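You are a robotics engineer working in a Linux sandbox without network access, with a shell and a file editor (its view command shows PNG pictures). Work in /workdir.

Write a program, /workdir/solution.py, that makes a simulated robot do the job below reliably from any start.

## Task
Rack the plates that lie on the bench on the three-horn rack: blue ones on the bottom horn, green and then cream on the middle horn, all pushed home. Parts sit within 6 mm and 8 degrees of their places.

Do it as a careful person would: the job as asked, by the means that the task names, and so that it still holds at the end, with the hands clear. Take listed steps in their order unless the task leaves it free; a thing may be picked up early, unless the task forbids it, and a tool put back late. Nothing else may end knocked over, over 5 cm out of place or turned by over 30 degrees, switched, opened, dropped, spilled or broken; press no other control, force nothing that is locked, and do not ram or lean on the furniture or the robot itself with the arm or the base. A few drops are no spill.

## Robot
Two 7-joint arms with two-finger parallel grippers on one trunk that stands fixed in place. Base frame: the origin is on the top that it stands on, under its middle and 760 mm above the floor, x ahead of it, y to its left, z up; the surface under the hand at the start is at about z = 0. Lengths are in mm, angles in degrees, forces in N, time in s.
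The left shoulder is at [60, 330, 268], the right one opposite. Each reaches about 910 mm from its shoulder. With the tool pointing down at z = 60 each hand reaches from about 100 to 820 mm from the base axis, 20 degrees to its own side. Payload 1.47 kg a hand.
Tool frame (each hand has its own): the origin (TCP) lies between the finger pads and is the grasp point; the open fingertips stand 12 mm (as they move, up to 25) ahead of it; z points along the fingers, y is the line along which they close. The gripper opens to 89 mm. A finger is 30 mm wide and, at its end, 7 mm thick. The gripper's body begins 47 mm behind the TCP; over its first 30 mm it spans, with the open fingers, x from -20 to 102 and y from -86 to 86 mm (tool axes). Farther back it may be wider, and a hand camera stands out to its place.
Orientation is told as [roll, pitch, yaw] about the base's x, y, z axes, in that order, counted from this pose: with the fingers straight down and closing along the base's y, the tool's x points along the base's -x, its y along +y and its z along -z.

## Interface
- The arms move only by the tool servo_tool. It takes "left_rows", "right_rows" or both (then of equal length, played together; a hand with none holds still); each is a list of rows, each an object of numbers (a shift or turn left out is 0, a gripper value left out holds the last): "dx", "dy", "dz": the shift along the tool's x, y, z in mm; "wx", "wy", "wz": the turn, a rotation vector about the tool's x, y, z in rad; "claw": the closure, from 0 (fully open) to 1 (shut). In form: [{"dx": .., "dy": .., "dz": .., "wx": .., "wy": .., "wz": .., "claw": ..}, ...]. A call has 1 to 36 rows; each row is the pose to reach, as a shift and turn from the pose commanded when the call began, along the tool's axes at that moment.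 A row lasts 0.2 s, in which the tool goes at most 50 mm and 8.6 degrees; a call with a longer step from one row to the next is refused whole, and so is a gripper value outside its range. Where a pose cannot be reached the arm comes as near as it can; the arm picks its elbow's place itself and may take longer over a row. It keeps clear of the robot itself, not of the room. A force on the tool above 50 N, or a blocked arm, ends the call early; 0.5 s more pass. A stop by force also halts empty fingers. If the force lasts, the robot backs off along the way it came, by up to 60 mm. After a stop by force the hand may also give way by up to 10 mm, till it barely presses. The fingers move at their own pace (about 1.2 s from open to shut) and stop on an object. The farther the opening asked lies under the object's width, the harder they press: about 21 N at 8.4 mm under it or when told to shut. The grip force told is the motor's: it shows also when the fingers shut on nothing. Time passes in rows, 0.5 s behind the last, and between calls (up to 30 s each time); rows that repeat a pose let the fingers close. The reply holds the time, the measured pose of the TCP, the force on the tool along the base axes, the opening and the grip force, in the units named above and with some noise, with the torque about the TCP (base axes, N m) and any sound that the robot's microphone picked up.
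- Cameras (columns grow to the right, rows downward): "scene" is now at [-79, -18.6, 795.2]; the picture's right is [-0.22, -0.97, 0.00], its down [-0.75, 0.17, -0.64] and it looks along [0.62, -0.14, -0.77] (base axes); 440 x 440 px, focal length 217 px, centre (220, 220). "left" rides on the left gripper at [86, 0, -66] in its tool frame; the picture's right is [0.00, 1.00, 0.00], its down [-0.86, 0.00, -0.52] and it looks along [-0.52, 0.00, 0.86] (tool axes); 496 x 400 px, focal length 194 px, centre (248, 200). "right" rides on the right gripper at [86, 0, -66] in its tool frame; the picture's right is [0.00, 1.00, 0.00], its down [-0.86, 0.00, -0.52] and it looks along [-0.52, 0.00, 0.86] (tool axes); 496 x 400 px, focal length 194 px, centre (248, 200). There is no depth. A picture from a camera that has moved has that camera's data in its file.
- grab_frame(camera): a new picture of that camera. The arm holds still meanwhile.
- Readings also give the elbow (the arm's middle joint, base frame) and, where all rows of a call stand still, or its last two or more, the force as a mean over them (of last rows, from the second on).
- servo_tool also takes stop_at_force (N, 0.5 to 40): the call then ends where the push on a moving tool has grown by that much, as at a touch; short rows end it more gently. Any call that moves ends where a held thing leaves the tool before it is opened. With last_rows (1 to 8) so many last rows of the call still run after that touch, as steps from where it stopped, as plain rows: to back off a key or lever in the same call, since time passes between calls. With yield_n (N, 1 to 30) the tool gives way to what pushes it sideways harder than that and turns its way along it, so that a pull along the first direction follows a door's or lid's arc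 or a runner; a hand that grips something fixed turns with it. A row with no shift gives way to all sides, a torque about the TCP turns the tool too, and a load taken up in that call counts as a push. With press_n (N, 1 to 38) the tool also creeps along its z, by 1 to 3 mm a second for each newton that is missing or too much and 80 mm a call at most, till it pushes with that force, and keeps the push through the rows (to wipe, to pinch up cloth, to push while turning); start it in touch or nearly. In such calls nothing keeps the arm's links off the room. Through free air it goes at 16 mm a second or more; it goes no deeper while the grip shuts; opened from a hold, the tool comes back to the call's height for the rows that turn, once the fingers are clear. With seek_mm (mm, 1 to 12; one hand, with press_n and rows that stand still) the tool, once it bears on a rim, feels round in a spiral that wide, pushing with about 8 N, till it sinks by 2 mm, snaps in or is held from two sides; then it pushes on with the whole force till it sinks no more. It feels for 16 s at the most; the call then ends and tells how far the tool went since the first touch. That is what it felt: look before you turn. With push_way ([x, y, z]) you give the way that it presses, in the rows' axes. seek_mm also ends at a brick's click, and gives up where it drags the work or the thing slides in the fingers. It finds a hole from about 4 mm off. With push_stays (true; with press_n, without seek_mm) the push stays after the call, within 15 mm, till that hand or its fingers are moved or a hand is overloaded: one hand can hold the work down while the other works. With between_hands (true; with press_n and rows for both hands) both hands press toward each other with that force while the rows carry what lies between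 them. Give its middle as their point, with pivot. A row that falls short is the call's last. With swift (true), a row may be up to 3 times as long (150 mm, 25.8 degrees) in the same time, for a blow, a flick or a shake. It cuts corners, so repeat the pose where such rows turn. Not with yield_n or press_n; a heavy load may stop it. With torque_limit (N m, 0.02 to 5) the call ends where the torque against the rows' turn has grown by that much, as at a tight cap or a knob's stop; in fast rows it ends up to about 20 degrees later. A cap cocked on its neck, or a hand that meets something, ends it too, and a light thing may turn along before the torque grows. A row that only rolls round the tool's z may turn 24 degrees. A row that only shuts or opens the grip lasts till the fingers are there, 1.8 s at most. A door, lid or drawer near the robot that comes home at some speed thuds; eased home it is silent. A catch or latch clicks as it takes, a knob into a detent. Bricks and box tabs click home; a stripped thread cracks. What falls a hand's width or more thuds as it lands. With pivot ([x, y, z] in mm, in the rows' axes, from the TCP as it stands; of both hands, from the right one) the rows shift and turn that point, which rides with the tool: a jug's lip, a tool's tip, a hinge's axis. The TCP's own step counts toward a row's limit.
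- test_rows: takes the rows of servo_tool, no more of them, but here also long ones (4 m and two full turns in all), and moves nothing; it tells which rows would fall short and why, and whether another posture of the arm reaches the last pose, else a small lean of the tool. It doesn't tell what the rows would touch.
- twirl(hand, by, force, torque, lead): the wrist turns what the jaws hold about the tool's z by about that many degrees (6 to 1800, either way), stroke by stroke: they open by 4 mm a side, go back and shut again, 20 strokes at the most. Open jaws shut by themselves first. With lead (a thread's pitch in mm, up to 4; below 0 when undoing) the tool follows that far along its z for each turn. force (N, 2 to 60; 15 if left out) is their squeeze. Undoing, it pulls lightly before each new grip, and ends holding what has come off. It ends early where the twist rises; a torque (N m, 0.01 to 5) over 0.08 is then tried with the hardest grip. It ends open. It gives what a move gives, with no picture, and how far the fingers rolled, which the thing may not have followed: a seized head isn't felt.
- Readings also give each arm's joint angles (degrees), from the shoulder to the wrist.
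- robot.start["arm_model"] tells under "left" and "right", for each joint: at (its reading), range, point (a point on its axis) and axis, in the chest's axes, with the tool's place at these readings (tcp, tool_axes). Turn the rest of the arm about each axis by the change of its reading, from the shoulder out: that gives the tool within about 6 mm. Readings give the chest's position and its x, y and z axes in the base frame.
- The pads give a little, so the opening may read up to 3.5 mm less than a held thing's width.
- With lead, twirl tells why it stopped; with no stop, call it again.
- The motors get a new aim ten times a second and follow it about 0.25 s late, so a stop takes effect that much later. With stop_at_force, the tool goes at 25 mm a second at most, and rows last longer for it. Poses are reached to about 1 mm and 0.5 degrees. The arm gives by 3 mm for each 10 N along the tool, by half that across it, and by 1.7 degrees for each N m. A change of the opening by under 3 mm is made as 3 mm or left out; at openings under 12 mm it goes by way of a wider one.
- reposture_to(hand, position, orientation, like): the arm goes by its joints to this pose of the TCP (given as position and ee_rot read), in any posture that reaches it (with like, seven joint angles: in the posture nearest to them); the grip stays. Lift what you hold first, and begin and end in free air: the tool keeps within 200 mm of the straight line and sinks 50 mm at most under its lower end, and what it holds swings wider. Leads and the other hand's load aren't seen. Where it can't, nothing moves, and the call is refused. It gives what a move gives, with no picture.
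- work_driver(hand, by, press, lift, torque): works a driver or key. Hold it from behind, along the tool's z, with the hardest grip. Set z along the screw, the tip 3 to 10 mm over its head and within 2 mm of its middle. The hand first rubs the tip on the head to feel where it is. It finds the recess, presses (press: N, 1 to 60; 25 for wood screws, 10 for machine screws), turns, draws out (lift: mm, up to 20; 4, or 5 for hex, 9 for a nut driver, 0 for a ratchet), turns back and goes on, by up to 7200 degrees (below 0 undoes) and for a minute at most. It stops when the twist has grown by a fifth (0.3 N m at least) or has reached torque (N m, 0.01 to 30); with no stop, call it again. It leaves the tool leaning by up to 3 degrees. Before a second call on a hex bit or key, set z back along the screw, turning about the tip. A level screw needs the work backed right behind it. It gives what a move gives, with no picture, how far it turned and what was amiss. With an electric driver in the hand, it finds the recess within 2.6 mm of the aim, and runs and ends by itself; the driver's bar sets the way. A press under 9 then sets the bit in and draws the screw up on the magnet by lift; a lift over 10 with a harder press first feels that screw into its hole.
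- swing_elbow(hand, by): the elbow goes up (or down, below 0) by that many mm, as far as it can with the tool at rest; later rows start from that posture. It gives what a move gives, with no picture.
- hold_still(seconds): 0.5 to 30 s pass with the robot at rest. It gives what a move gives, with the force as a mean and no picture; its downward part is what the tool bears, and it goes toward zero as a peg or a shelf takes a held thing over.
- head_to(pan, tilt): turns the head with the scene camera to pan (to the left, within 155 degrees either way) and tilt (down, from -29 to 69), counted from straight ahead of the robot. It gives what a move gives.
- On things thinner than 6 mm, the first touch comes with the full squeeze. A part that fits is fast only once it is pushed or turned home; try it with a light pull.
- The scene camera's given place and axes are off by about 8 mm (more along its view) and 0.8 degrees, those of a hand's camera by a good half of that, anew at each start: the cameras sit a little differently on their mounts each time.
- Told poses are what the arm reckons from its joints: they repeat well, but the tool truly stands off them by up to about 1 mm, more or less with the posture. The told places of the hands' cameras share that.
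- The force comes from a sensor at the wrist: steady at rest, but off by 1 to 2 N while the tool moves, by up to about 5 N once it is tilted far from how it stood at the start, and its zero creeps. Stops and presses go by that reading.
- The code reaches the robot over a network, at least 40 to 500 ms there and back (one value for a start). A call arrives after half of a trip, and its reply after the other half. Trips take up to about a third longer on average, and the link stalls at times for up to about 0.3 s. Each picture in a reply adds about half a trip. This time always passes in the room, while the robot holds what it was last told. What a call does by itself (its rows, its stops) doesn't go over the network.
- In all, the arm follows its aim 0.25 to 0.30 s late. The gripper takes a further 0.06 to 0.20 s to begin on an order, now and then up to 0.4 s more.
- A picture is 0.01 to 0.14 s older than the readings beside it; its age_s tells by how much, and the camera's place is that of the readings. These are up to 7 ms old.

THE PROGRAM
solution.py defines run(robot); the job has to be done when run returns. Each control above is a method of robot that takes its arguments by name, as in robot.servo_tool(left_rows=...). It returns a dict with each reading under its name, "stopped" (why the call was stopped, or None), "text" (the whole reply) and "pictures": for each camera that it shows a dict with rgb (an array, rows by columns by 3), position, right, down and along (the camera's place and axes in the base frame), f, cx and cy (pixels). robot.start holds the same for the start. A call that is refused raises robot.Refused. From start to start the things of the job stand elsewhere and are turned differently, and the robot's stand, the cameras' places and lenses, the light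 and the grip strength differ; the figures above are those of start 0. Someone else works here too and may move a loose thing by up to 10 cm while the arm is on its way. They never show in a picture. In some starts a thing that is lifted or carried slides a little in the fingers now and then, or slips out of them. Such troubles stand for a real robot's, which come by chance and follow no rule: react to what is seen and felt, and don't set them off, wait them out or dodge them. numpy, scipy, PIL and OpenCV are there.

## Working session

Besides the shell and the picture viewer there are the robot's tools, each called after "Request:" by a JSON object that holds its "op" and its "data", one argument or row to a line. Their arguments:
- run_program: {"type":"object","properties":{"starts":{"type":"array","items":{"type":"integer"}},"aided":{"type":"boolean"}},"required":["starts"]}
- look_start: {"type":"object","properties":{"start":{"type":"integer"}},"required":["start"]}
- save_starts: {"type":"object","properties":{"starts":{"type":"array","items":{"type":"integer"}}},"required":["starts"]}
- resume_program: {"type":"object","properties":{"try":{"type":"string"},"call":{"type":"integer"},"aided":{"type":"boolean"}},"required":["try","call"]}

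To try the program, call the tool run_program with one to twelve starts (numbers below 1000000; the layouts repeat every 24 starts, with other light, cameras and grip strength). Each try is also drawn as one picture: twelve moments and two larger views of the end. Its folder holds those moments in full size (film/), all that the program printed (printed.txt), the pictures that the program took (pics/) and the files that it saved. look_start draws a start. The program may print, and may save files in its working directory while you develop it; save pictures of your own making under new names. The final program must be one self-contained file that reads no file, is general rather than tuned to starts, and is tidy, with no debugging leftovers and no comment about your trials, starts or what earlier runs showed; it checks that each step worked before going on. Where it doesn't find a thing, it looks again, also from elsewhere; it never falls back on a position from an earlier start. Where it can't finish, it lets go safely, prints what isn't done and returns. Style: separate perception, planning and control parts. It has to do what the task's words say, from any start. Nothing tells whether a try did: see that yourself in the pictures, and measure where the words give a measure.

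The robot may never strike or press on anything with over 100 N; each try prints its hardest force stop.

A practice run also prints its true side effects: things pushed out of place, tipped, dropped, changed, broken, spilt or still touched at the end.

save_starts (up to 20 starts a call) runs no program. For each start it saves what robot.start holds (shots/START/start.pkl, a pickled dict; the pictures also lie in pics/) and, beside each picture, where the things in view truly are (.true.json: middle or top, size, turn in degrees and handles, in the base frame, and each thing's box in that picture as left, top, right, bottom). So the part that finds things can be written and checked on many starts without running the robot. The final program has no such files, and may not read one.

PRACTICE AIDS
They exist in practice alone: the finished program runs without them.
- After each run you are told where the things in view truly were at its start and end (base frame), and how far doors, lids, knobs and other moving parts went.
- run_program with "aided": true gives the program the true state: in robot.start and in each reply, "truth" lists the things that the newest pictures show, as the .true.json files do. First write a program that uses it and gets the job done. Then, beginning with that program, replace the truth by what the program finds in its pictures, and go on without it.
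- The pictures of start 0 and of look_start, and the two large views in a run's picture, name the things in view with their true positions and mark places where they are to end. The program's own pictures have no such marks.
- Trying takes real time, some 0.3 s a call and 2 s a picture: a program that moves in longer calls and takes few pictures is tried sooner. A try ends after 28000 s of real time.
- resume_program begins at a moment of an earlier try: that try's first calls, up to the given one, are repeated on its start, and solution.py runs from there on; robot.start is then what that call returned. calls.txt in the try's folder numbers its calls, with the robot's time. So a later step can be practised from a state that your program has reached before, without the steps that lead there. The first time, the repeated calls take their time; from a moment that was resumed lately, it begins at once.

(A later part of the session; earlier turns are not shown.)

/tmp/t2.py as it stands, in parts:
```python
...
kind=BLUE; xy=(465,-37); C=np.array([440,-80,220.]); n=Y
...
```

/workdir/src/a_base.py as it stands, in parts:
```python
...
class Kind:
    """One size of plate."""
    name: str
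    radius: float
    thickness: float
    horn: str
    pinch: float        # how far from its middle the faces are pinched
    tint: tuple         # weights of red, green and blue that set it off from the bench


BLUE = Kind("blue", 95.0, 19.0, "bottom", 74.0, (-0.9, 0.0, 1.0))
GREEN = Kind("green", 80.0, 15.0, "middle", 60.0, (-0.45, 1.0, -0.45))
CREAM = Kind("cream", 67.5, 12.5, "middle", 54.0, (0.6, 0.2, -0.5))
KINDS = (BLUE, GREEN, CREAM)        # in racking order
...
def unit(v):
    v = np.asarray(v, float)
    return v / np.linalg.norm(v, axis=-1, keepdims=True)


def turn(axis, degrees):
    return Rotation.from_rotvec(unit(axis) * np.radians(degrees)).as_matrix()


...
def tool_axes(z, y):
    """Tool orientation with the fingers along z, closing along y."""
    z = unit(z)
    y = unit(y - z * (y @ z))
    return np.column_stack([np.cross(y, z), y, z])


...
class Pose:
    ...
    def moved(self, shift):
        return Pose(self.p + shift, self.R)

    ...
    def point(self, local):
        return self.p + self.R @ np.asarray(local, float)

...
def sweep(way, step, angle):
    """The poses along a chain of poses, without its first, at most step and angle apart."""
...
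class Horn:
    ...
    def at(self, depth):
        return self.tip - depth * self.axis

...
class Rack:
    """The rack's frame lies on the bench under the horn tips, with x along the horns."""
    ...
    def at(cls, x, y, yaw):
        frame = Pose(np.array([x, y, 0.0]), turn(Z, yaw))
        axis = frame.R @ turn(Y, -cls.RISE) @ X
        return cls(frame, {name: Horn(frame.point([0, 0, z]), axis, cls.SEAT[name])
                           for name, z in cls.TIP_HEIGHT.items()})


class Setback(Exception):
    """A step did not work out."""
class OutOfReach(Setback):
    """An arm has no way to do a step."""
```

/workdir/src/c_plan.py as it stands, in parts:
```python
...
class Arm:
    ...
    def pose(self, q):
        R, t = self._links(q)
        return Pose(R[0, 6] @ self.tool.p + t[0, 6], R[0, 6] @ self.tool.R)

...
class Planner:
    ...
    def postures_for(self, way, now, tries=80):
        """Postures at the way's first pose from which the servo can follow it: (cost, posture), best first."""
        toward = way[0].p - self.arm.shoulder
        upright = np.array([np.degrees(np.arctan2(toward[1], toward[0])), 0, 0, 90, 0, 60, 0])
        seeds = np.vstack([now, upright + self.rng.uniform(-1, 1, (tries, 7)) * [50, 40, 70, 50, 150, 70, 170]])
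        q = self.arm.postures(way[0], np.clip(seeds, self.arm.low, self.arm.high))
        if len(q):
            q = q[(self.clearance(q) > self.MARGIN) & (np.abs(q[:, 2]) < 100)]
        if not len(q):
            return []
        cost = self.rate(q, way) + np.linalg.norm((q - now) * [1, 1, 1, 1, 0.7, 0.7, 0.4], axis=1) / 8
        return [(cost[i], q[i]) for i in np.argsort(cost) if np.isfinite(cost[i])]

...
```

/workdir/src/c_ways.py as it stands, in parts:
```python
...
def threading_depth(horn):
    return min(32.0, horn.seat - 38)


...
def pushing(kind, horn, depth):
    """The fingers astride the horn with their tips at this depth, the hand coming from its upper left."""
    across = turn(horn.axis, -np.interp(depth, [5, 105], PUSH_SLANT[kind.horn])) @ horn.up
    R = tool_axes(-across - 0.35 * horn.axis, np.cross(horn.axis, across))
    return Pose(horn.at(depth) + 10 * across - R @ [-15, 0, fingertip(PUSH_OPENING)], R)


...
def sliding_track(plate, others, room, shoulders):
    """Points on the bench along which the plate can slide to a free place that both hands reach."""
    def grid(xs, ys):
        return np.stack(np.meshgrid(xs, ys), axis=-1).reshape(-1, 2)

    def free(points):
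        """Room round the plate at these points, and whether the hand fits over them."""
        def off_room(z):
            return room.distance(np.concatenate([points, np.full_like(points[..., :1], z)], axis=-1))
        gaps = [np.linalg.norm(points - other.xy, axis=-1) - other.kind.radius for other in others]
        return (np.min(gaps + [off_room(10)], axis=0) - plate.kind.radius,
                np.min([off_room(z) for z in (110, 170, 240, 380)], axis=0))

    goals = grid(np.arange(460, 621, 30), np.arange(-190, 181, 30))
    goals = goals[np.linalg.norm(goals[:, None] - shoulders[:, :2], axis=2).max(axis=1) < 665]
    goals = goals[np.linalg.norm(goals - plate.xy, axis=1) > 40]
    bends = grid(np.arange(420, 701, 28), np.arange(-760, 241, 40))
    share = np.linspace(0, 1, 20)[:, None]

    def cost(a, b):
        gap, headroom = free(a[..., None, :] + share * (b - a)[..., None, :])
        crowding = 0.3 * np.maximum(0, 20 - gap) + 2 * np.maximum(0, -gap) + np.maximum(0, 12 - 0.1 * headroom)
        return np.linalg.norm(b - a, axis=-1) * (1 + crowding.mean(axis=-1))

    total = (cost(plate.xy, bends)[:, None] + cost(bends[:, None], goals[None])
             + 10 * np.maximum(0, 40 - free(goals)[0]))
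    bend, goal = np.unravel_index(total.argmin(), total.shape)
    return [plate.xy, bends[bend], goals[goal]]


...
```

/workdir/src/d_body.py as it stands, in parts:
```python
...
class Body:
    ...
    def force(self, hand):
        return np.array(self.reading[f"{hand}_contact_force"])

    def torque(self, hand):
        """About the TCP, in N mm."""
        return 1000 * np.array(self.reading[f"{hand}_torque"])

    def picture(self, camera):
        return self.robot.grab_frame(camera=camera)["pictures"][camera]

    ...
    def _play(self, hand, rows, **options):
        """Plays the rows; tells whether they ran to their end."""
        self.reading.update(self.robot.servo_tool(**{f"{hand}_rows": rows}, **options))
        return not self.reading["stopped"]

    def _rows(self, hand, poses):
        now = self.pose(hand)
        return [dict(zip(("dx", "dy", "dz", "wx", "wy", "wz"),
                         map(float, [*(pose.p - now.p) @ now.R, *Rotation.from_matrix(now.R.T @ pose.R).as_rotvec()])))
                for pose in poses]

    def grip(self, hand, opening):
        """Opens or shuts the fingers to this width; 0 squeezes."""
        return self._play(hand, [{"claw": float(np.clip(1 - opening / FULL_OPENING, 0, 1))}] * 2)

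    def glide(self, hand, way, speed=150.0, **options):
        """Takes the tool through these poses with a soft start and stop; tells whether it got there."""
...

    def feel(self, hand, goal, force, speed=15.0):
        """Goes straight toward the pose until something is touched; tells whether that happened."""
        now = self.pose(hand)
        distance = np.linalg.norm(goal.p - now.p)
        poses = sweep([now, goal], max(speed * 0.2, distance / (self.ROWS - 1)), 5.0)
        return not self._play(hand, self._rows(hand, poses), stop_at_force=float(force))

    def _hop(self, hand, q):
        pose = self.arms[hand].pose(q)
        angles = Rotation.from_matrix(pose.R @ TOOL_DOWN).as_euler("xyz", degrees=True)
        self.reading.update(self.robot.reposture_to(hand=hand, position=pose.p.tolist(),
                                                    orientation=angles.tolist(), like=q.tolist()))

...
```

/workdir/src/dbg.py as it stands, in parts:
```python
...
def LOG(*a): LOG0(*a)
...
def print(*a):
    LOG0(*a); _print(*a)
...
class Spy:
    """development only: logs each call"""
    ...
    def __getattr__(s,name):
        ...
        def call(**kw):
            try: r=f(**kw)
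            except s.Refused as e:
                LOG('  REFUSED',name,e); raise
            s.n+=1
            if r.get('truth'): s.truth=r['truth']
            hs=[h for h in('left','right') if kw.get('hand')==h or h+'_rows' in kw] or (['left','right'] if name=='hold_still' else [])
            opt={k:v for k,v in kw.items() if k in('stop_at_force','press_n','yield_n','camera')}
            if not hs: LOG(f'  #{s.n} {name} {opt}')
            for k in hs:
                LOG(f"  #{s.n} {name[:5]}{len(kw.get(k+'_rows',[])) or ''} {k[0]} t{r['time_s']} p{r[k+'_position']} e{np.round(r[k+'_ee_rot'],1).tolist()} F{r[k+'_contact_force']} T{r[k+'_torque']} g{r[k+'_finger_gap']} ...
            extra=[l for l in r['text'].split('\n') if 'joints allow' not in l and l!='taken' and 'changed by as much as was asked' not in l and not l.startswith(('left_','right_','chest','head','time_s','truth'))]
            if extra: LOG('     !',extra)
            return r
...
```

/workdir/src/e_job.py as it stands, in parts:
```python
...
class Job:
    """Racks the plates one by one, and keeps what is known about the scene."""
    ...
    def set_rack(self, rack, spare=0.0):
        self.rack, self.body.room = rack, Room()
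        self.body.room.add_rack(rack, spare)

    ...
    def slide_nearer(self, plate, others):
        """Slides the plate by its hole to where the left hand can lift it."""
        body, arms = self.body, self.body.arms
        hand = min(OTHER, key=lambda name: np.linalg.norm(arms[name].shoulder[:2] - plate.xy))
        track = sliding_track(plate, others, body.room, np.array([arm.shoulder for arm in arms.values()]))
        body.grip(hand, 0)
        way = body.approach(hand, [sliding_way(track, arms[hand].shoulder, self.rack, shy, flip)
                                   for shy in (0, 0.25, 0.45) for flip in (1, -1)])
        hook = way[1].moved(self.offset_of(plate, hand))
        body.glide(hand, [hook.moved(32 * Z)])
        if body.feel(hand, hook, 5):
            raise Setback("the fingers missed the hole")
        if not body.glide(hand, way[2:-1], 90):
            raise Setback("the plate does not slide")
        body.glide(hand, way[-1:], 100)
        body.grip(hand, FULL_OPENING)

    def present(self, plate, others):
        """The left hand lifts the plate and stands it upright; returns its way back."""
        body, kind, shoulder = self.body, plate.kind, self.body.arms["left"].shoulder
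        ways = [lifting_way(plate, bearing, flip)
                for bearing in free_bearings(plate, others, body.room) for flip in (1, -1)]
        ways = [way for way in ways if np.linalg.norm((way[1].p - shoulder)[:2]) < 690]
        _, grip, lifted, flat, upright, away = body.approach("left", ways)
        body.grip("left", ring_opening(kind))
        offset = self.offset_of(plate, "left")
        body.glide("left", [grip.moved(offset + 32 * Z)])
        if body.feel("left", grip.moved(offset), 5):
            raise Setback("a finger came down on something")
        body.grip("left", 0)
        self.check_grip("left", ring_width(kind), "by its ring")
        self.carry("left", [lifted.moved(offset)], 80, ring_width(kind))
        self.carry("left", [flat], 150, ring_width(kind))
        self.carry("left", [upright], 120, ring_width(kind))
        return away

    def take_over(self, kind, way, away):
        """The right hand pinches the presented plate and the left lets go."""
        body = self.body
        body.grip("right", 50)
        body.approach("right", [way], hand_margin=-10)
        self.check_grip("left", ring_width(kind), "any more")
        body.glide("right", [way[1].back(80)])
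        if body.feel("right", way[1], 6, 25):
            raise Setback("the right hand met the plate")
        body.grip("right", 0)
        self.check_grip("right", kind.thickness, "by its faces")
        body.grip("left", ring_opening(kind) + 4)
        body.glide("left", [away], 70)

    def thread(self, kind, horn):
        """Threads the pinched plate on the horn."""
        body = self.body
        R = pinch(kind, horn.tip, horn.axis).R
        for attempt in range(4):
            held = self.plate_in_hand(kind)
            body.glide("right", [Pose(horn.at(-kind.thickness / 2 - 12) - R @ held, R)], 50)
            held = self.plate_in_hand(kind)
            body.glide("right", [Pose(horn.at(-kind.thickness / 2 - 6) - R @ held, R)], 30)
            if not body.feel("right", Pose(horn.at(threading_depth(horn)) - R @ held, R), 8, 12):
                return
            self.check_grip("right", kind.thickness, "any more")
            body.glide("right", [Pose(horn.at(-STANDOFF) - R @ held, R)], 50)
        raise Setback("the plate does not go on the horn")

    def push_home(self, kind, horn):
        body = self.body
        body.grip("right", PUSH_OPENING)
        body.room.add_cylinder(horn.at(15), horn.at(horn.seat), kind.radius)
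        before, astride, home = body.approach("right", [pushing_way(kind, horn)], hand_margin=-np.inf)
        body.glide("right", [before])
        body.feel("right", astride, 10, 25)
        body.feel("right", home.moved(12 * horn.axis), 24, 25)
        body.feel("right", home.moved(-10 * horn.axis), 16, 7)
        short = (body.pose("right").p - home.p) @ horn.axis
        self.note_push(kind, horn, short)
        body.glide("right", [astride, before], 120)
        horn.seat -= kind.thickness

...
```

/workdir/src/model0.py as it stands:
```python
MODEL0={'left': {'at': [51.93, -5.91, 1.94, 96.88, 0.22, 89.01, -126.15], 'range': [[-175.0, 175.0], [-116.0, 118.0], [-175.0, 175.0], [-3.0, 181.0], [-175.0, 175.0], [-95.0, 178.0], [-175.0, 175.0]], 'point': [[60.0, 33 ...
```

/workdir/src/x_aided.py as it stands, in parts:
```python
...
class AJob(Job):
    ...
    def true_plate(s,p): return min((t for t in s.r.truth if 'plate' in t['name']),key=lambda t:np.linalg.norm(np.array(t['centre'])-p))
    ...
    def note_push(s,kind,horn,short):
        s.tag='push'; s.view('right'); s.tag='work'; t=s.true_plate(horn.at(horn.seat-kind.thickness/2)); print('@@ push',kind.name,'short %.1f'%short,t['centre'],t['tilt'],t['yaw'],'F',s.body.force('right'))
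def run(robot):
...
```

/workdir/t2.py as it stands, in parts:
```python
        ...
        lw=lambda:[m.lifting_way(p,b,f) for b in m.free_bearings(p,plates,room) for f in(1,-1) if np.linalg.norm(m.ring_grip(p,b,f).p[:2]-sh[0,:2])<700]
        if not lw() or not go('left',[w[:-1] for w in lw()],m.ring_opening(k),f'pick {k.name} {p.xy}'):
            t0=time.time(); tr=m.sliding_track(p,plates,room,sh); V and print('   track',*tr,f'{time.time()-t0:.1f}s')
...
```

View /workdir/runs/015_start24/film.png

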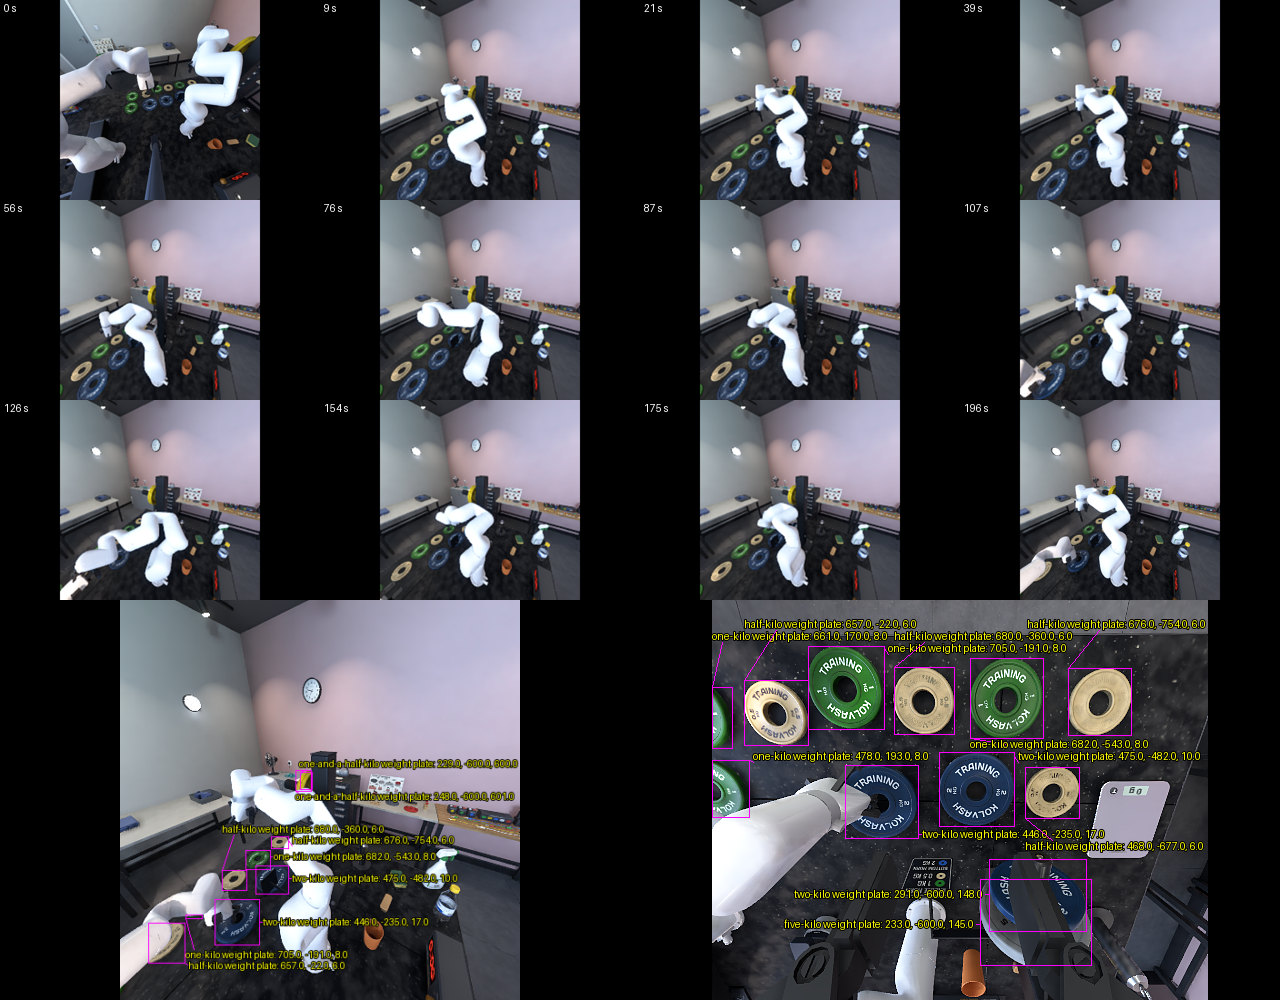

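```bash
cd /workdir && grep -n "" runs/015_start24/calls.txt | sed -n '130,150p' | cut -c1-120; cat src/model0.py | cut -c1-200
```

```text
130:130 191.3 s servo_tool
131:131 193.2 s servo_tool
132:132 195.7 s servo_tool
MODEL0={'left': {'at': [51.93, -5.91, 1.94, 96.88, 0.22, 89.01, -126.15], 'range': [[-175.0, 175.0], [-116.0, 118.0], [-175.0, 175.0], [-3.0, 181.0], [-175.0, 175.0], [-95.0, 178.0], [-175.0, 175.0]],
```

```bash
cd /workdir && cat > src/x_exp.py <<'E'
def run(robot):
    if 'arm_model' not in robot.start: print('no model',list(robot.start))
    r=Spy(robot); job=Job(r); b=job.body; job.set_rack(Rack.at(376,-600,0)); horn=job.rack.horns['bottom']; kind=BLUE
    for d in np.arange(16,124,5.):
        b.glide('right',[pushing(kind,horn,d)],25)
        P=b.pose('right'); print('@@',d,P.p,'lag %.1f'%((P.p-pushing(kind,horn,d).p)@horn.axis),'F',b.force('right'),'T',b.torque('right'),b.reading['stopped'])
        if d%20==16:
            b.picture('right'); t=[t for t in r.truth if t['name'].startswith('two') and t['centre'][2]>100]; print('   ',[(x['centre'],x['tilt'],x['yaw']) for x in t])
E
cat src/model0.py > /tmp/m0.py; python3 - <<'E'
s=open('/workdir/build.sh').read(); print(s)
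E
cat > buildx.sh <<'E'
cd /workdir; cat src/a_base.py src/b_sight.py src/c_plan.py src/c_ways.py src/d_body.py src/e_job.py src/dbg.py src/$1.py > solution.py
cat >> solution.py <<'F'
_run=run
def run(robot):
    if 'arm_model' not in robot.start: robot.start['arm_model']=MODEL0
    _run(robot)
F
cat src/model0.py >> solution.py
E
sh buildx.sh x_exp
```

```text
cd /workdir; cat src/a_base.py src/b_sight.py src/c_plan.py src/c_ways.py src/d_body.py src/e_job.py src/dbg.py src/$1.py > solution.py
```

Request:
{"op": "resume_program", "data": {
  "try": "015_start24",
  "call": 113,
  "aided": true
}}

```text
start 24: the program ran to its end; ended at 192 s after 28 calls; force stops 0; side effects: plate blue is still touched; picture: runs/016_start24/film.png
truly, at the start (base frame, mm): two-kilo weight plate middle [465.0, -37.0, 10.0], turned 87.0 degrees; two-kilo weight plate middle [475.0, -482.0, 10.0], turned 87.0 degrees; two-kilo weight plate middle [460.0, -251.0, 10.0], turned 90.0 degrees; one-kilo weight plate middle [478.0, 193.0, 8.0], turned 88.0 degrees; one-kilo weight plate middle [661.0, 170.0, 8.0], turned 87.0 degrees; one-kilo weight plate middle [705.0, -191.0, 8.0], turned 94.0 degrees; one-kilo weight plate middle [682.0, -543.0, 8.0], turned 99.0 degrees; half-kilo weight plate middle [468.0, -677.0, 6.0], turned 87.0 degrees; half-kilo weight plate middle [657.0, -22.0, 6.0], turned 91.0 degrees; half-kilo weight plate middle [680.0, -360.0, 6.0], turned 90.0 degrees; half-kilo weight plate middle [676.0, -754.0, 6.0], turned 107.0 degrees; one-and-a-half-kilo weight plate middle [248.0, -600.0, 601.0], turned 95.0 degrees; one-and-a-half-kilo weight plate middle [229.0, -600.0, 600.0], turned 92.0 degrees; five-kilo weight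 plate middle [233.0, -600.0, 145.0], turned 92.0 degrees
truly, at the end (base frame, mm): two-kilo weight plate middle [256.0, -600.0, 146.0], turned 85.0 degrees; two-kilo weight plate middle [475.0, -482.0, 10.0], turned 87.0 degrees; two-kilo weight plate middle [460.0, -251.0, 10.0], turned 90.0 degrees; one-kilo weight plate middle [478.0, 193.0, 8.0], turned 88.0 degrees; one-kilo weight plate middle [661.0, 170.0, 8.0], turned 87.0 degrees; one-kilo weight plate middle [705.0, -191.0, 8.0], turned 94.0 degrees; one-kilo weight plate middle [682.0, -543.0, 8.0], turned 99.0 degrees; half-kilo weight plate middle [468.0, -677.0, 6.0], turned 87.0 degrees; half-kilo weight plate middle [657.0, -22.0, 6.0], turned 91.0 degrees; half-kilo weight plate middle [680.0, -360.0, 6.0], turned 90.0 degrees; half-kilo weight plate middle [676.0, -754.0, 6.0], turned 107.0 degrees; five-kilo weight plate middle [233.0, -600.0, 145.0], turned 92.0 degrees; check scale middle [390.0, -880.0, 9.0], turned 90.0 degrees; loading pin middle [30.0, -875.0, 105.0], turned 110.0 degrees; one-and-a-half-kilo weight plate middle [248.0, -600.0, 601.0], turned 95.0 degrees; one-and-a-half-kilo weight plate middle [229.0, -600.0, 600.0], turned 92.0 degrees
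truly, parts that move: check scale tare button slides from 0 (shut) to 2 (open) mm: -0 at the start, -0 to -0 on the way, -0 at the end
@@ 16.0 [ 380.3 -580.9  170.6] lag 0.1 F [-0.5  0.  -1.1] T [-130.  -10.   60.] None
    [([345.0, -600.0, 151.0], 87, 84.0)]
@@ 21.0 [ 374.8 -581.8  170.9] lag -0.3 F [-0.1  0.  -0.6] T [-60.  10.  10.] None
@@ 26.0 [ 373.6 -580.5  171.6] lag 3.5 F [ 5.2  0.1 -0.8] T [-90. 100. 180.] None
@@ 31.0 [ 367.7 -580.   172.3] lag 2.7 F [ 9.6  1.2 -0.6] T [-200.   40.  300.] None
@@ 36.0 [ 361.8 -580.6  172.6] lag 1.8 F [11.2  3.2  2.2] T [-120.   90.   90.] None
    [([333.0, -600.0, 150.0], 87, 84.0)]
@@ 41.0 [ 357.  -581.7  172.2] lag 2.0 F [12.4  5.1  4.6] T [-290.   90.  140.] None
@@ 46.0 [ 353.4 -582.   171.7] lag 3.3 F [ 0.8  0.9 -0.5] T [-130.   30.   50.] stopped in row 3 (right hand): the held thing left the tool; the commanded pose is now the measured one
@@ 51.0 [ 350.1 -581.5  172.6] lag 5.1 F [ 9.1  1.7 -0.6] T [-270.   10.  240.] None
@@ 56.0 [ 341.8 -582.2  172.4] lag 1.8 F [11.   3.1  2.5] T [-210.   50.  140.] None
    [([313.0, -600.0, 149.0], 87, 84.0)]
@@ 61.0 [ 335.3 -582.9  171.8] lag 0.3 F [11.4  3.3  3.3] T [-300.  110.  160.] None
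@@ 66.0 [ 331.4 -582.7  171.2] lag 1.3 F [12.7  4.1  4.5] T [-300.  120.  150.] None
@@ 71.0 [ 325.  -583.8  170.3] lag -0.1 F [11.6  3.9  5.1] T [-230.   10.  190.] None
@@ 76.0 [ 320.1 -583.9  170.1] lag 0.0 F [ 1.3  1.6 -0.8] T [-190.   40.   80.] stopped in row 3 (right hand): the held thing left the tool; the commanded pose is now the measured one
    [([291.0, -600.0, 148.0], 87, 85.0)]
@@ 81.0 [ 319.  -583.7  171. ] lag 4.0 F [ 8.3 -0.3 -2.5] T [-190.  -50.  210.] None
@@ 86.0 [ 311.2 -583.5  172.4] lag 1.2 F [9.2 1.1 0. ] T [-140.   20.  130.] None
@@ 91.0 [ 307.3 -583.9  172.1] lag 2.3 F [11.3  3.1  4.2] T [-200.   50.   70.] None
@@ 96.0 [ 300.4 -585.1  170.8] lag 0.4 F [12.7  3.7  4.6] T [-180.   50.  140.] None
    [([272.0, -600.0, 147.0], 87, 85.0)]
@@ 101.0 [ 294.5 -585.2  169.9] lag -0.6 F [11.4  2.7  2.9] T [-310.   20.  170.] None
@@ 106.0 [ 289.1 -585.4  169.6] lag -1.0 F [11.2  1.7  2.5] T [ 10. -30. 170.] None
@@ 111.0 [ 285.7 -585.3  169.3] lag 0.6 F [11.7  1.5  2.1] T [-90.  90. 100.] None
@@ 116.0 [ 284.6 -584.9  169.5] lag 4.5 F [22.  -0.1 -4.1] T [  80. -250.  240.] None
    [([256.0, -600.0, 146.0], 87, 85.0)]
@@ 121.0 [ 283.7 -584.8  169.9] lag 8.6 F [ 43.4  -1.3 -13.6] T [  90. -860.  340.] None
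```

```bash
cd /workdir && python3 - <<'E'
p='src/a_base.py'; s=open(p).read()
s=s.replace('''    tint: tuple  ''','''    reach: float        # how far from its shoulder an arm can lift it
    tint: tuple  ''')
s=s.replace('74.0, (-0.9','74.0, 585.0, (-0.9').replace('60.0, (-0.45','60.0, 700.0, (-0.45').replace('54.0, (0.6','54.0, 700.0, (0.6')
open(p,'w').write(s)
p='src/c_ways.py'; s=open(p).read()
s=s.replace('''    goals = grid(np.arange(460, 621, 30), np.arange(-190, 181, 30))
    goals = goals[np.linalg.norm(goals[:, None] - shoulders[:, :2], axis=2).max(axis=1) < 665]''','''    goals = grid(np.arange(430, 621, 30), np.arange(-190, 181, 30))
    goals = goals[(np.linalg.norm(goals[:, None] - shoulders[:, :2], axis=2) < [plate.kind.reach - 30, 665]).all(axis=1)]''')
open(p,'w').write(s)
p='src/e_job.py'; s=open(p).read()
s=s.replace('''        ways = [way for way in ways if np.linalg.norm((way[1].p - shoulder)[:2]) < 690]
''','''        ways = [way for way in ways if np.linalg.norm((way[1].p - shoulder)[:2]) < 690]
        if np.linalg.norm(plate.xy - shoulder[:2]) > kind.reach:
            raise OutOfReach("the plate is too far to be lifted")
''')
a=s.index('        body.feel("right", home.moved(12'); b=s.index('        self.note_push')
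s=s[:a]+'''        for _ in range(6):
            if body.glide("right", [home.moved(10 * horn.axis)], 40) or not body.lost_touch():
                break
        shorts = [np.inf]
        for _ in range(6):
            body.feel("right", home.moved(-12 * horn.axis), 28, 8)
            shorts.append((body.pose("right").p - home.p) @ horn.axis)
            if abs(shorts[-2] - shorts[-1]) < 1.0:
                break
        short = shorts
'''+s[b:]
open(p,'w').write(s)
p='src/d_body.py'; s=open(p).read()
s=s.replace('''    def picture(self''','''    def lost_touch(self):
        """Whether the last call ended because a thing came away from the fingers."""
        return "left the tool" in (self.reading["stopped"] or "")

    def picture(self''')
open(p,'w').write(s)
p='src/x_aided.py'; s=open(p).read()
s=s.replace("'short %.1f'%short","'short',np.array(short[1:])").replace("t=s.true_plate(horn.at(horn.seat-kind.thickness/2)); print('@@ push'","t=s.true_plate(horn.at(horn.seat-kind.thickness)); print('@@ push'")
open(p,'w').write(s)
p='src/dbg.py'; s=open(p).read()
s=s.replace("{'STOP' if r['stopped'] else ''}","{'STOP '+r['stopped'][11:75] if r['stopped'] else ''}")
s=s.replace("if not hs: LOG","if name=='hold_still': hs=['right']\n            if not hs: LOG")
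open(p,'w').write(s)
s=open('t2.py').read().replace("if not lw() or","if np.linalg.norm(p.xy-sh[0,:2])>k.reach or not lw() or"); open('t2.py','w').write(s)
E
sh build.sh x_aided
```

```text
(no output)
```

Request:
{"op": "run_program", "data": {
  "starts": [24,34],
  "aided": true
}}

```text
start 24: the program ran to its end; ended at 202 s after 134 calls; force stops 1, the hardest at 50 N; side effects: none; picture: runs/017_start24/film.png
truly, at the start (base frame, mm): two-kilo weight plate middle [465.0, -37.0, 10.0], turned 87.0 degrees; two-kilo weight plate middle [475.0, -482.0, 10.0], turned 87.0 degrees; two-kilo weight plate middle [460.0, -251.0, 10.0], turned 90.0 degrees; one-kilo weight plate middle [478.0, 193.0, 8.0], turned 88.0 degrees; one-kilo weight plate middle [661.0, 170.0, 8.0], turned 87.0 degrees; one-kilo weight plate middle [705.0, -191.0, 8.0], turned 94.0 degrees; one-kilo weight plate middle [682.0, -543.0, 8.0], turned 99.0 degrees; half-kilo weight plate middle [468.0, -677.0, 6.0], turned 87.0 degrees; half-kilo weight plate middle [657.0, -22.0, 6.0], turned 91.0 degrees; half-kilo weight plate middle [680.0, -360.0, 6.0], turned 90.0 degrees; half-kilo weight plate middle [676.0, -754.0, 6.0], turned 107.0 degrees; one-and-a-half-kilo weight plate middle [248.0, -600.0, 601.0], turned 95.0 degrees; one-and-a-half-kilo weight plate middle [229.0, -600.0, 600.0], turned 92.0 degrees; five-kilo weight plate middle [233.0, -600.0, 145.0], turned 92.0 degrees
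truly, at the end (base frame, mm): two-kilo weight plate middle [256.0, -600.0, 146.0], turned 86.0 degrees; two-kilo weight plate middle [475.0, -482.0, 10.0], turned 87.0 degrees; two-kilo weight plate middle [454.0, -202.0, 10.0], turned 90.0 degrees; one-kilo weight plate middle [478.0, 193.0, 8.0], turned 88.0 degrees; one-kilo weight plate middle [661.0, 170.0, 8.0], turned 87.0 degrees; one-kilo weight plate middle [705.0, -191.0, 8.0], turned 94.0 degrees; one-kilo weight plate middle [682.0, -543.0, 8.0], turned 99.0 degrees; half-kilo weight plate middle [468.0, -677.0, 6.0], turned 87.0 degrees; half-kilo weight plate middle [657.0, -22.0, 6.0], turned 91.0 degrees; half-kilo weight plate middle [680.0, -360.0, 6.0], turned 90.0 degrees; half-kilo weight plate middle [676.0, -754.0, 6.0], turned 107.0 degrees
truly, parts that move: check scale tare button slides from 0 (shut) to 2 (open) mm: -0 at the start, -0 to -0 on the way, -0 at the end
@@ mounts [-1.3, -1.23, 6.07, 0.67, -0.36, 0.08] [4.08, -8.58, 13.05, 0.34, -0.1, 0.3]
@@ hover left blue [465.5 -36.8] offset [ 0.5 -0.3] err [ 1. -0.]
@@ held blue [46.6  0.7 55.6] slip [0.7 0.1 1.5] tilt 86 yaw 84.0
@@ held blue [46.   0.6 56.1] slip [ 0.6 -0.7  1.5] tilt 87 yaw 84.0
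@@ push blue short [1.3 1.2] [256.0, -600.0, 146.0] 87 86.0 F [26.5  2.7 -4.7]
@@ hover right blue [ 460.9 -250.7] offset [-1.9 -0.9] err [-0.9 -0.6]
@@ SETBACK the plate does not slide
.
.
.
.
.
.
.
.
.
.
.
.

start 34: the program ran to its end; ended at 359 s after 204 calls; force stops 1, the hardest at 50 N; side effects: none; picture: runs/017_start34/film.png
truly, at the start (base frame, mm): two-kilo weight plate middle [506.0, -31.0, 10.0], turned 93.0 degrees; two-kilo weight plate middle [519.0, -489.0, 10.0], turned 99.0 degrees; two-kilo weight plate middle [524.0, -256.0, 10.0], turned 87.0 degrees; one-kilo weight plate middle [509.0, 181.0, 8.0], turned 88.0 degrees; one-kilo weight plate middle [728.0, 208.0, 8.0], turned 112.0 degrees; one-kilo weight plate middle [751.0, -186.0, 8.0], turned 89.0 degrees; one-kilo weight plate middle [732.0, -548.0, 8.0], turned 96.0 degrees; half-kilo weight plate middle [529.0, -696.0, 6.0], turned 95.0 degrees; half-kilo weight plate middle [719.0, -14.0, 6.0], turned 83.0 degrees; half-kilo weight plate middle [717.0, -356.0, 6.0], turned 93.0 degrees; half-kilo weight plate middle [745.0, -736.0, 6.0], turned 83.0 degrees; one-and-a-half-kilo weight plate middle [279.0, -600.0, 600.0], turned 92.0 degrees; one-and-a-half-kilo weight plate middle [298.0, -600.0, 601.0], turned 95.0 degrees
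truly, at the end (base frame, mm): two-kilo weight plate middle [306.0, -600.0, 146.0], turned 75.0 degrees; two-kilo weight plate middle [530.0, -358.0, 10.0], turned 101.0 degrees; two-kilo weight plate middle [325.0, -600.0, 147.0], turned 88.0 degrees; one-kilo weight plate middle [509.0, 181.0, 8.0], turned 88.0 degrees; one-kilo weight plate middle [728.0, 208.0, 8.0], turned 112.0 degrees; one-kilo weight plate middle [751.0, -186.0, 8.0], turned 89.0 degrees; one-kilo weight plate middle [732.0, -548.0, 8.0], turned 96.0 degrees; half-kilo weight plate middle [529.0, -696.0, 6.0], turned 95.0 degrees; half-kilo weight plate middle [719.0, -14.0, 6.0], turned 83.0 degrees; half-kilo weight plate middle [717.0, -356.0, 6.0], turned 93.0 degrees; half-kilo weight plate middle [745.0, -736.0, 6.0], turned 83.0 degrees; five-kilo weight plate middle [283.0, -600.0, 145.0], turned 92.0 degrees
truly, parts that move: check scale tare button slides from 0 (shut) to 2 (open) mm: -0 at the start, -0 to -0 on the way, -0 at the end
@@ mounts [1.14, 2.25, -0.37, 0.28, -0.56, 0.45] [-1.52, -1.01, 1.6, 0.07, -0.04, 0.05]
@@ hover left blue [505.1 -29.9] offset [ 0.4 -0.1] err [-0.5  1. ]
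@@ held blue [44.2  0.4 57.3] slip [ 0.4 -2.8  2. ] tilt 86 yaw 39.0
@@ held blue [43.8 -0.1 56.9] slip [-0.1 -2.8  2.5] tilt 87 yaw 36.0
@@ push blue short [1.7 1.6] [306.0, -600.0, 146.0] 87 75.0 F [27.3 -1.  -7. ]
@@ hover right blue [ 522.1 -255.4] offset [ 1.7 -1.1] err [-0.1 -0.5]
@@ hover left blue [432.  -83.7] offset [0.7 0.7] err [-1.2  1. ]
@@ held blue [46.6  0.6 56.3] slip [ 0.6 -0.4  1. ] tilt 86 yaw 87.0
@@ held blue [46.5 -0.2 55.6] slip [-0.2 -0.   1.5] tilt 87 yaw 88.0
@@ push blue short [1.3 1.3] [325.0, -600.0, 147.0] 87 88.0 F [ 1.4  1.1 -2.4]
@@ hover right blue [ 519.  -488.9] offset [ 0.4 -1.3] err [ 0.4 -1.3]
@@ SETBACK the plate does not slide
.
.
.
.
.
.
.
.
.
.
.
.
```

```bash
cd /workdir && for d in 017_start24 017_start34; do grep -A7 'hover right' runs/$d/calls.log | cut -c1-260; done; grep -B8 '@@ push' runs/017_start34/calls.log | cut -c1-260
```

```text
@@ hover right blue [ 460.9 -250.7] offset [-1.9 -0.9] err [-0.9 -0.6]
  #132 servo6 r t197.4 p[458.9,-249.2,59.4] e[-2.9,0.2,-20.8] F[-0.1,0.3,-0.2] T[-0.06,-0.02,0.0] g0.0/22.9 q[50,41,-52,108,-142,-53,0]  
  #133 servo11 r t200.2 p[460.3,-250.5,27.6] e[-2.9,0.2,-20.8] F[0.1,0.2,-0.2] T[-0.04,0.01,0.01] g0.0/22.6 q[47,44,-50,108,-140,-49,-2] {'stop_at_force': 5.0} 
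  #134 servo13 r t202.2 p[453.9,-194.8,28.9] e[-0.7,-2.2,-21.8] F[0.0,0.5,-0.9] T[-0.09,-0.01,0.0] g0.0/0.0 q[55,43,-50,109,-138,-47,5]  STOP row 8 (right hand): the force on the tool passed its limit at 50
     ! ['stops so far: 1, the hardest at 50 N', 'stopped in row 8 (right hand): the force on the tool passed its limit at 50 N (the readings are from after the stop); the commanded pose is now the measured one']
@@ SETBACK the plate does not slide
.
.
@@ hover right blue [ 522.1 -255.4] offset [ 1.7 -1.1] err [-0.1 -0.5]
  #139 servo6 r t222.9 p[524.7,-256.1,59.0] e[-1.6,-0.2,-5.4] F[-0.1,0.3,0.0] T[-0.03,0.0,0.01] g0.0/23.2 q[-13,46,38,90,146,-57,41]  
  #140 servo11 r t225.8 p[523.0,-255.5,27.0] e[-1.5,0.3,-5.4] F[0.3,0.2,0.1] T[-0.03,0.05,0.0] g0.0/22.5 q[-12,49,36,90,145,-54,42] {'stop_at_force': 5.0} 
  #141 servo15 r t229.4 p[436.7,-82.8,27.8] e[-0.2,-1.5,-6.3] F[8.6,-17.8,0.0] T[-0.45,-0.36,0.12] g0.0/22.7 q[11,44,36,98,146,-48,68]  
  #142 servo7 r t231.6 p[422.9,-60.0,119.1] e[1.9,-0.4,-4.7] F[0.1,0.1,0.6] T[-0.02,0.02,0.0] g0.0/22.5 q[7,37,43,95,152,-58,64]  
  #143 servo2 r t233.8 p[422.9,-60.0,118.9] e[1.9,-0.4,-4.7] F[0.1,0.2,0.5] T[-0.03,0.02,0.0] g88.9/0.1 q[7,37,43,95,152,-58,64]  
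  #144 repos r t235.7 p[731.4,-209.7,377.3] e[-47.3,-54.7,69.4] F[-0.2,-0.3,0.5] T[0.02,0.05,0.05] g88.9/0.0 q[-27,19,51,95,109,-12,33]  
  #145 repos r t237.4 p[702.3,-282.1,549.9] e[-71.3,15.2,125.8] F[0.1,-0.6,1.1] T[-0.04,0.16,0.08] g88.9/0.0 q[-54,-1,51,96,67,35,1]  
--
@@ hover right blue [ 519.  -488.9] offset [ 0.4 -1.3] err [ 0.4 -1.3]
  #202 servo6 r t353.0 p[524.9,-480.9,58.1] e[26.6,0.1,145.5] F[0.2,1.1,-1.0] T[-0.2,0.07,0.03] g0.0/15.4 q[48,49,-64,113,23,55,9]  
  #203 servo11 r t355.9 p[525.5,-480.2,27.4] e[26.6,0.1,145.6] F[0.2,0.9,-0.7] T[-0.16,0.07,0.03] g0.0/15.3 q[46,53,-60,113,26,52,8] {'stop_at_force': 5.0} 
  #204 servo27 r t359.0 p[532.2,-350.6,33.1] e[15.3,1.5,143.6] F[0.1,0.9,-0.6] T[-0.14,0.01,0.01] g0.0/0.1 q[58,44,-60,118,32,51,17]  STOP row 13 (right hand): the force on the tool passed its limit at 5
     ! ['stops so far: 1, the hardest at 50 N', 'stopped in row 13 (right hand): the force on the tool passed its limit at 50 N (the readings are from after the stop); the commanded pose is now the measured one']
@@ SETBACK the plate does not slide
.
.
  #117 repos r t183.4 p[507.0,-498.1,213.8] e[44.8,-11.3,174.6] F[0.0,2.0,-1.8] T[-0.39,0.06,0.06] g61.9/0.0 q[4,10,-5,114,-45,76,19]  
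  #118 repos r t184.5 p[490.3,-581.6,173.1] e[52.7,-8.8,164.7] F[0.1,2.2,-1.8] T[-0.4,0.11,0.07] g61.9/0.1 q[4,18,-16,115,-51,71,28]  
  #119 servo1 r t185.3 p[491.9,-580.1,173.5] e[52.7,-8.9,164.7] F[-0.1,2.1,-2.1] T[-0.41,0.09,0.1] g61.9/0.2 q[5,18,-15,114,-50,71,28]  
  #120 servo11 r t188.2 p[441.6,-580.8,171.2] e[52.7,-8.8,164.7] F[0.4,2.2,-2.5] T[-0.48,0.16,0.06] g61.9/0.1 q[5,10,-16,125,-54,70,31] {'stop_at_force': 10.0} 
  #121 servo15 r t191.8 p[350.1,-583.1,174.5] e[38.6,-11.8,169.3] F[11.6,4.3,1.0] T[-0.41,0.1,0.14] g62.3/1.7 q[0,-10,-20,142,-50,63,17]  
  #122 servo19 r t196.2 p[334.6,-584.1,173.1] e[37.9,-10.8,169.4] F[1.5,2.5,-2.0] T[-0.36,0.12,0.08] g61.6/0.0 q[-1,-14,-21,145,-52,62,17] {'stop_at_force': 28.0} STOP row 19 (right hand): the force on the tool changed by as much as
  #123 servo9 r t198.6 p[334.5,-584.4,173.4] e[37.8,-10.7,169.7] F[27.3,-1.0,-7.0] T[-0.22,-0.33,0.32] g61.9/0.0 q[-1,-14,-21,145,-52,62,16] {'stop_at_force': 28.0} 
  #124 grab_frame {'camera': 'right'}
@@ push blue short [1.7 1.6] [306.0, -600.0, 146.0] 87 75.0 F [27.3 -1.  -7. ]
--
  #179 repos r t310.5 p[509.8,-543.8,196.8] e[50.4,-18.5,-177.5] F[0.1,2.0,-2.0] T[-0.41,0.07,0.04] g61.6/0.1 q[15,13,-22,118,-52,69,11]  
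  #180 repos r t311.7 p[490.7,-580.9,173.8] e[52.9,-8.8,164.6] F[0.4,2.0,-2.6] T[-0.47,0.17,0.05] g61.6/0.0 q[13,19,-25,115,-48,69,26]  
  #181 servo1 r t312.6 p[490.8,-580.5,174.0] e[52.8,-8.8,164.8] F[0.3,1.9,-2.7] T[-0.47,0.17,0.05] g61.6/0.0 q[13,19,-25,115,-48,69,26]  
  #182 servo10 r t315.2 p[441.7,-580.3,170.4] e[52.8,-8.8,164.8] F[-0.3,1.6,-2.8] T[-0.45,0.12,0.1] g61.6/0.2 q[14,11,-26,126,-53,68,30] {'stop_at_force': 10.0} 
  #183 servo13 r t318.5 p[368.9,-582.4,174.9] e[39.5,-11.5,168.6] F[11.7,4.0,0.8] T[-0.5,0.1,0.18] g62.3/1.6 q[10,-7,-28,138,-50,64,18]  
  #184 servo19 r t323.0 p[353.2,-583.1,173.3] e[39.2,-10.5,169.2] F[2.1,2.4,-2.6] T[-0.33,0.15,0.07] g61.6/0.1 q[8,-11,-28,142,-52,64,19] {'stop_at_force': 28.0} STOP row 19 (right hand): the force on the tool changed by as much as
  #185 servo9 r t325.9 p[353.2,-583.6,173.2] e[39.4,-10.3,169.3] F[1.4,1.1,-2.4] T[-0.38,0.02,0.05] g61.6/0.1 q[8,-11,-28,142,-53,64,20] {'stop_at_force': 28.0} STOP row 9 (right hand): the force on the tool changed by as much as 
  #186 grab_frame {'camera': 'right'}
@@ push blue short [1.3 1.3] [325.0, -600.0, 147.0] 87 88.0 F [ 1.4  1.1 -2.4]
```

```bash
cd /workdir && cat > src/x_exp.py <<'E'
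def run(robot):
    r=Spy(robot); job=Job(r); b=job.body; job.set_rack(Rack.at(376,-600,0))
    P0=b.pose('right'); A=np.array([460,-250.,0]); B=np.array([440,-50.,0]); d=unit(B-A)
    for lean,rise,speed in ((0,0,30),(0,4,30),(-12,0,30),(-12,4,90),(0,4,90),(0,0,90)):
      for s,(a,c) in ((1,(A,B)),(-1,(B,A))):
        R=turn(np.cross(Z,s*d),lean)@tool_axes(-Z,P0.R[:,1])
        def hook(p,z=0): return Pose(p+(4+z)*Z-25*R[:,2],R)
        out=''
        for t in ((.2,.4,.6,.8,1) if speed<50 else (1,)):
            if t==.2 or speed>50: b.glide('right',[hook(a)],60)
            way=[hook(a+s*d*20),hook(a+s*d*35,rise)] if t==.2 or speed>50 else []
            ok=b.glide('right',way+[hook(a+t*(c-a)+s*d*14,rise)],speed); F=b.force('right')
            out+=f' | {"" if ok else "STOP "}H{-F@d*s:.0f} V{F[2]:.0f} z{b.pose("right").point([0,0,25])[2]:.1f}'
        print('@@',lean,rise,speed,s,out)
E
sh buildx.sh x_exp
```

```text
(no output)
```

Request:
{"op": "resume_program", "data": {
  "try": "017_start24",
  "call": 133,
  "aided": true
}}

```text
start 24: the program ran to its end; ended at 327 s after 48 calls; force stops 15, the hardest at 71 N; side effects: none; picture: runs/018_start24/film.png
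truly, at the start (base frame, mm): two-kilo weight plate middle [465.0, -37.0, 10.0], turned 87.0 degrees; two-kilo weight plate middle [475.0, -482.0, 10.0], turned 87.0 degrees; two-kilo weight plate middle [460.0, -251.0, 10.0], turned 90.0 degrees; one-kilo weight plate middle [478.0, 193.0, 8.0], turned 88.0 degrees; one-kilo weight plate middle [661.0, 170.0, 8.0], turned 87.0 degrees; one-kilo weight plate middle [705.0, -191.0, 8.0], turned 94.0 degrees; one-kilo weight plate middle [682.0, -543.0, 8.0], turned 99.0 degrees; half-kilo weight plate middle [468.0, -677.0, 6.0], turned 87.0 degrees; half-kilo weight plate middle [657.0, -22.0, 6.0], turned 91.0 degrees; half-kilo weight plate middle [680.0, -360.0, 6.0], turned 90.0 degrees; half-kilo weight plate middle [676.0, -754.0, 6.0], turned 107.0 degrees; one-and-a-half-kilo weight plate middle [248.0, -600.0, 601.0], turned 95.0 degrees; one-and-a-half-kilo weight plate middle [229.0, -600.0, 600.0], turned 92.0 degrees; five-kilo weight plate middle [233.0, -600.0, 145.0], turned 92.0 degrees
truly, at the end (base frame, mm): two-kilo weight plate middle [256.0, -600.0, 146.0], turned 86.0 degrees; two-kilo weight plate middle [475.0, -482.0, 10.0], turned 87.0 degrees; two-kilo weight plate middle [436.0, 42.0, 10.0], turned 57.0 degrees; one-kilo weight plate middle [481.0, 211.0, 8.0], turned 86.0 degrees; one-kilo weight plate middle [661.0, 170.0, 8.0], turned 87.0 degrees; one-kilo weight plate middle [705.0, -191.0, 8.0], turned 94.0 degrees; one-kilo weight plate middle [682.0, -543.0, 8.0], turned 99.0 degrees; half-kilo weight plate middle [468.0, -677.0, 6.0], turned 87.0 degrees; half-kilo weight plate middle [657.0, -22.0, 6.0], turned 91.0 degrees; half-kilo weight plate middle [680.0,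 -360.0, 6.0], turned 90.0 degrees; half-kilo weight plate middle [676.0, -754.0, 6.0], turned 107.0 degrees; five-kilo weight plate middle [233.0, -600.0, 145.0], turned 92.0 degrees
truly, parts that move: check scale tare button slides from 0 (shut) to 2 (open) mm: -0 at the start, -0 to -0 on the way, -0 at the end
@@ 0 0 30 1  | H20 V2 z4.2 | H18 V8 z4.9 | H18 V-3 z4.6 | H17 V-2 z4.3 | H19 V2 z4.4
@@ 0 0 30 -1  | H18 V-3 z5.5 | H18 V4 z5.1 | H18 V4 z4.9 | H21 V1 z4.7 | H17 V2 z4.9
@@ 0 4 30 1  | H18 V-0 z9.7 | H21 V6 z10.1 | H27 V11 z10.5 | H30 V11 z10.3 | H30 V12 z10.4
@@ 0 4 30 -1  | STOP H-0 V1 z-0.4 | H19 V4 z9.5 | H29 V9 z10.9 | H24 V11 z10.7 | H29 V6 z10.9
@@ -12 0 30 1  | STOP H-1 V1 z12.9 | STOP H-1 V1 z9.1 | STOP H2 V-2 z8.3 | H22 V8 z8.7 | STOP H1 V10 z11.8
@@ -12 0 30 -1  | STOP H-3 V10 z17.4 | STOP H1 V0 z19.5 | STOP H0 V1 z20.3 | STOP H1 V1 z21.2 | H0 V-1 z4.6
@@ -12 4 90 1  | STOP H2 V2 z8.5
@@ -12 4 90 -1  | STOP H0 V3 z11.9
@@ 0 4 90 1  | STOP H-6 V10 z14.5
@@ 0 4 90 -1  | STOP H-2 V4 z10.2
@@ 0 0 90 1  | STOP H1 V1 z5.4
@@ 0 0 90 -1  | H3 V9 z-0.4
```

```bash
cd /workdir && python3 - <<'E'
p='src/d_body.py'; s=open(p).read()
a=s.index('    def feel('); b=s.index('    def _hop')
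s=s[:a]+'''    def feel(self, hand, way, force, speed=25.0):
        """Goes slowly through these poses until the push has grown by this force; tells whether it did."""
        way = [self.pose(hand)] + list(way)
        length = sum(np.linalg.norm(b.p - a.p) for a, b in zip(way, way[1:]))
        ahead = sweep(way, np.clip(length / (self.ROWS - len(way)), speed * 0.2, 40), 7.0)
        return not all(self._play(hand, self._rows(hand, ahead[at:at + self.ROWS]), stop_at_force=float(force))
                       for at in range(0, len(ahead), self.ROWS))

'''+s[b:]
open(p,'w').write(s)
p='src/e_job.py'; s=open(p).read()
s=s.replace('body.feel(hand, hook, 5)','body.feel(hand, [hook], 5, 15)').replace('body.feel("left", grip.moved(offset), 5)','body.feel("left", [grip.moved(offset)], 5, 15)')
s=s.replace('body.feel("right", way[1], 6, 25)','body.feel("right", [way[1]], 6)').replace('body.feel("right", Pose(horn.at(threading_depth(horn)) - R @ held, R), 8, 12)','body.feel("right", [Pose(horn.at(threading_depth(horn)) - R @ held, R)], 8, 12)')
s=s.replace('body.feel("right", astride, 10, 25)','body.feel("right", [astride], 10)').replace('body.feel("right", home.moved(-12 * horn.axis), 28, 8)','body.feel("right", [home.moved(-14 * horn.axis)], 26, 8)')
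s=s.replace('''        if not body.glide(hand, way[2:-1], 90):
            raise Setback("the plate does not slide")
        body.glide(hand, way[-1:], 100)
''','''        body.feel(hand, way[2:-1], 38)
        body.glide(hand, [body.pose(hand).moved(90 * Z)], 100)
''')
s=s.replace("abs(shorts[-2] - shorts[-1]) < 1.0","abs(shorts[-2] - shorts[-1]) < 1.0")
open(p,'w').write(s)
p='src/c_plan.py'; s=open(p).read()
s=s.replace("(np.abs(q[:, 2]) < 100)]","(np.abs(q[:, 2]) < 100) & (q[:, 5] > 0)]")
open(p,'w').write(s)
E
sh build.sh x_aided
```

```text
(no output)
```

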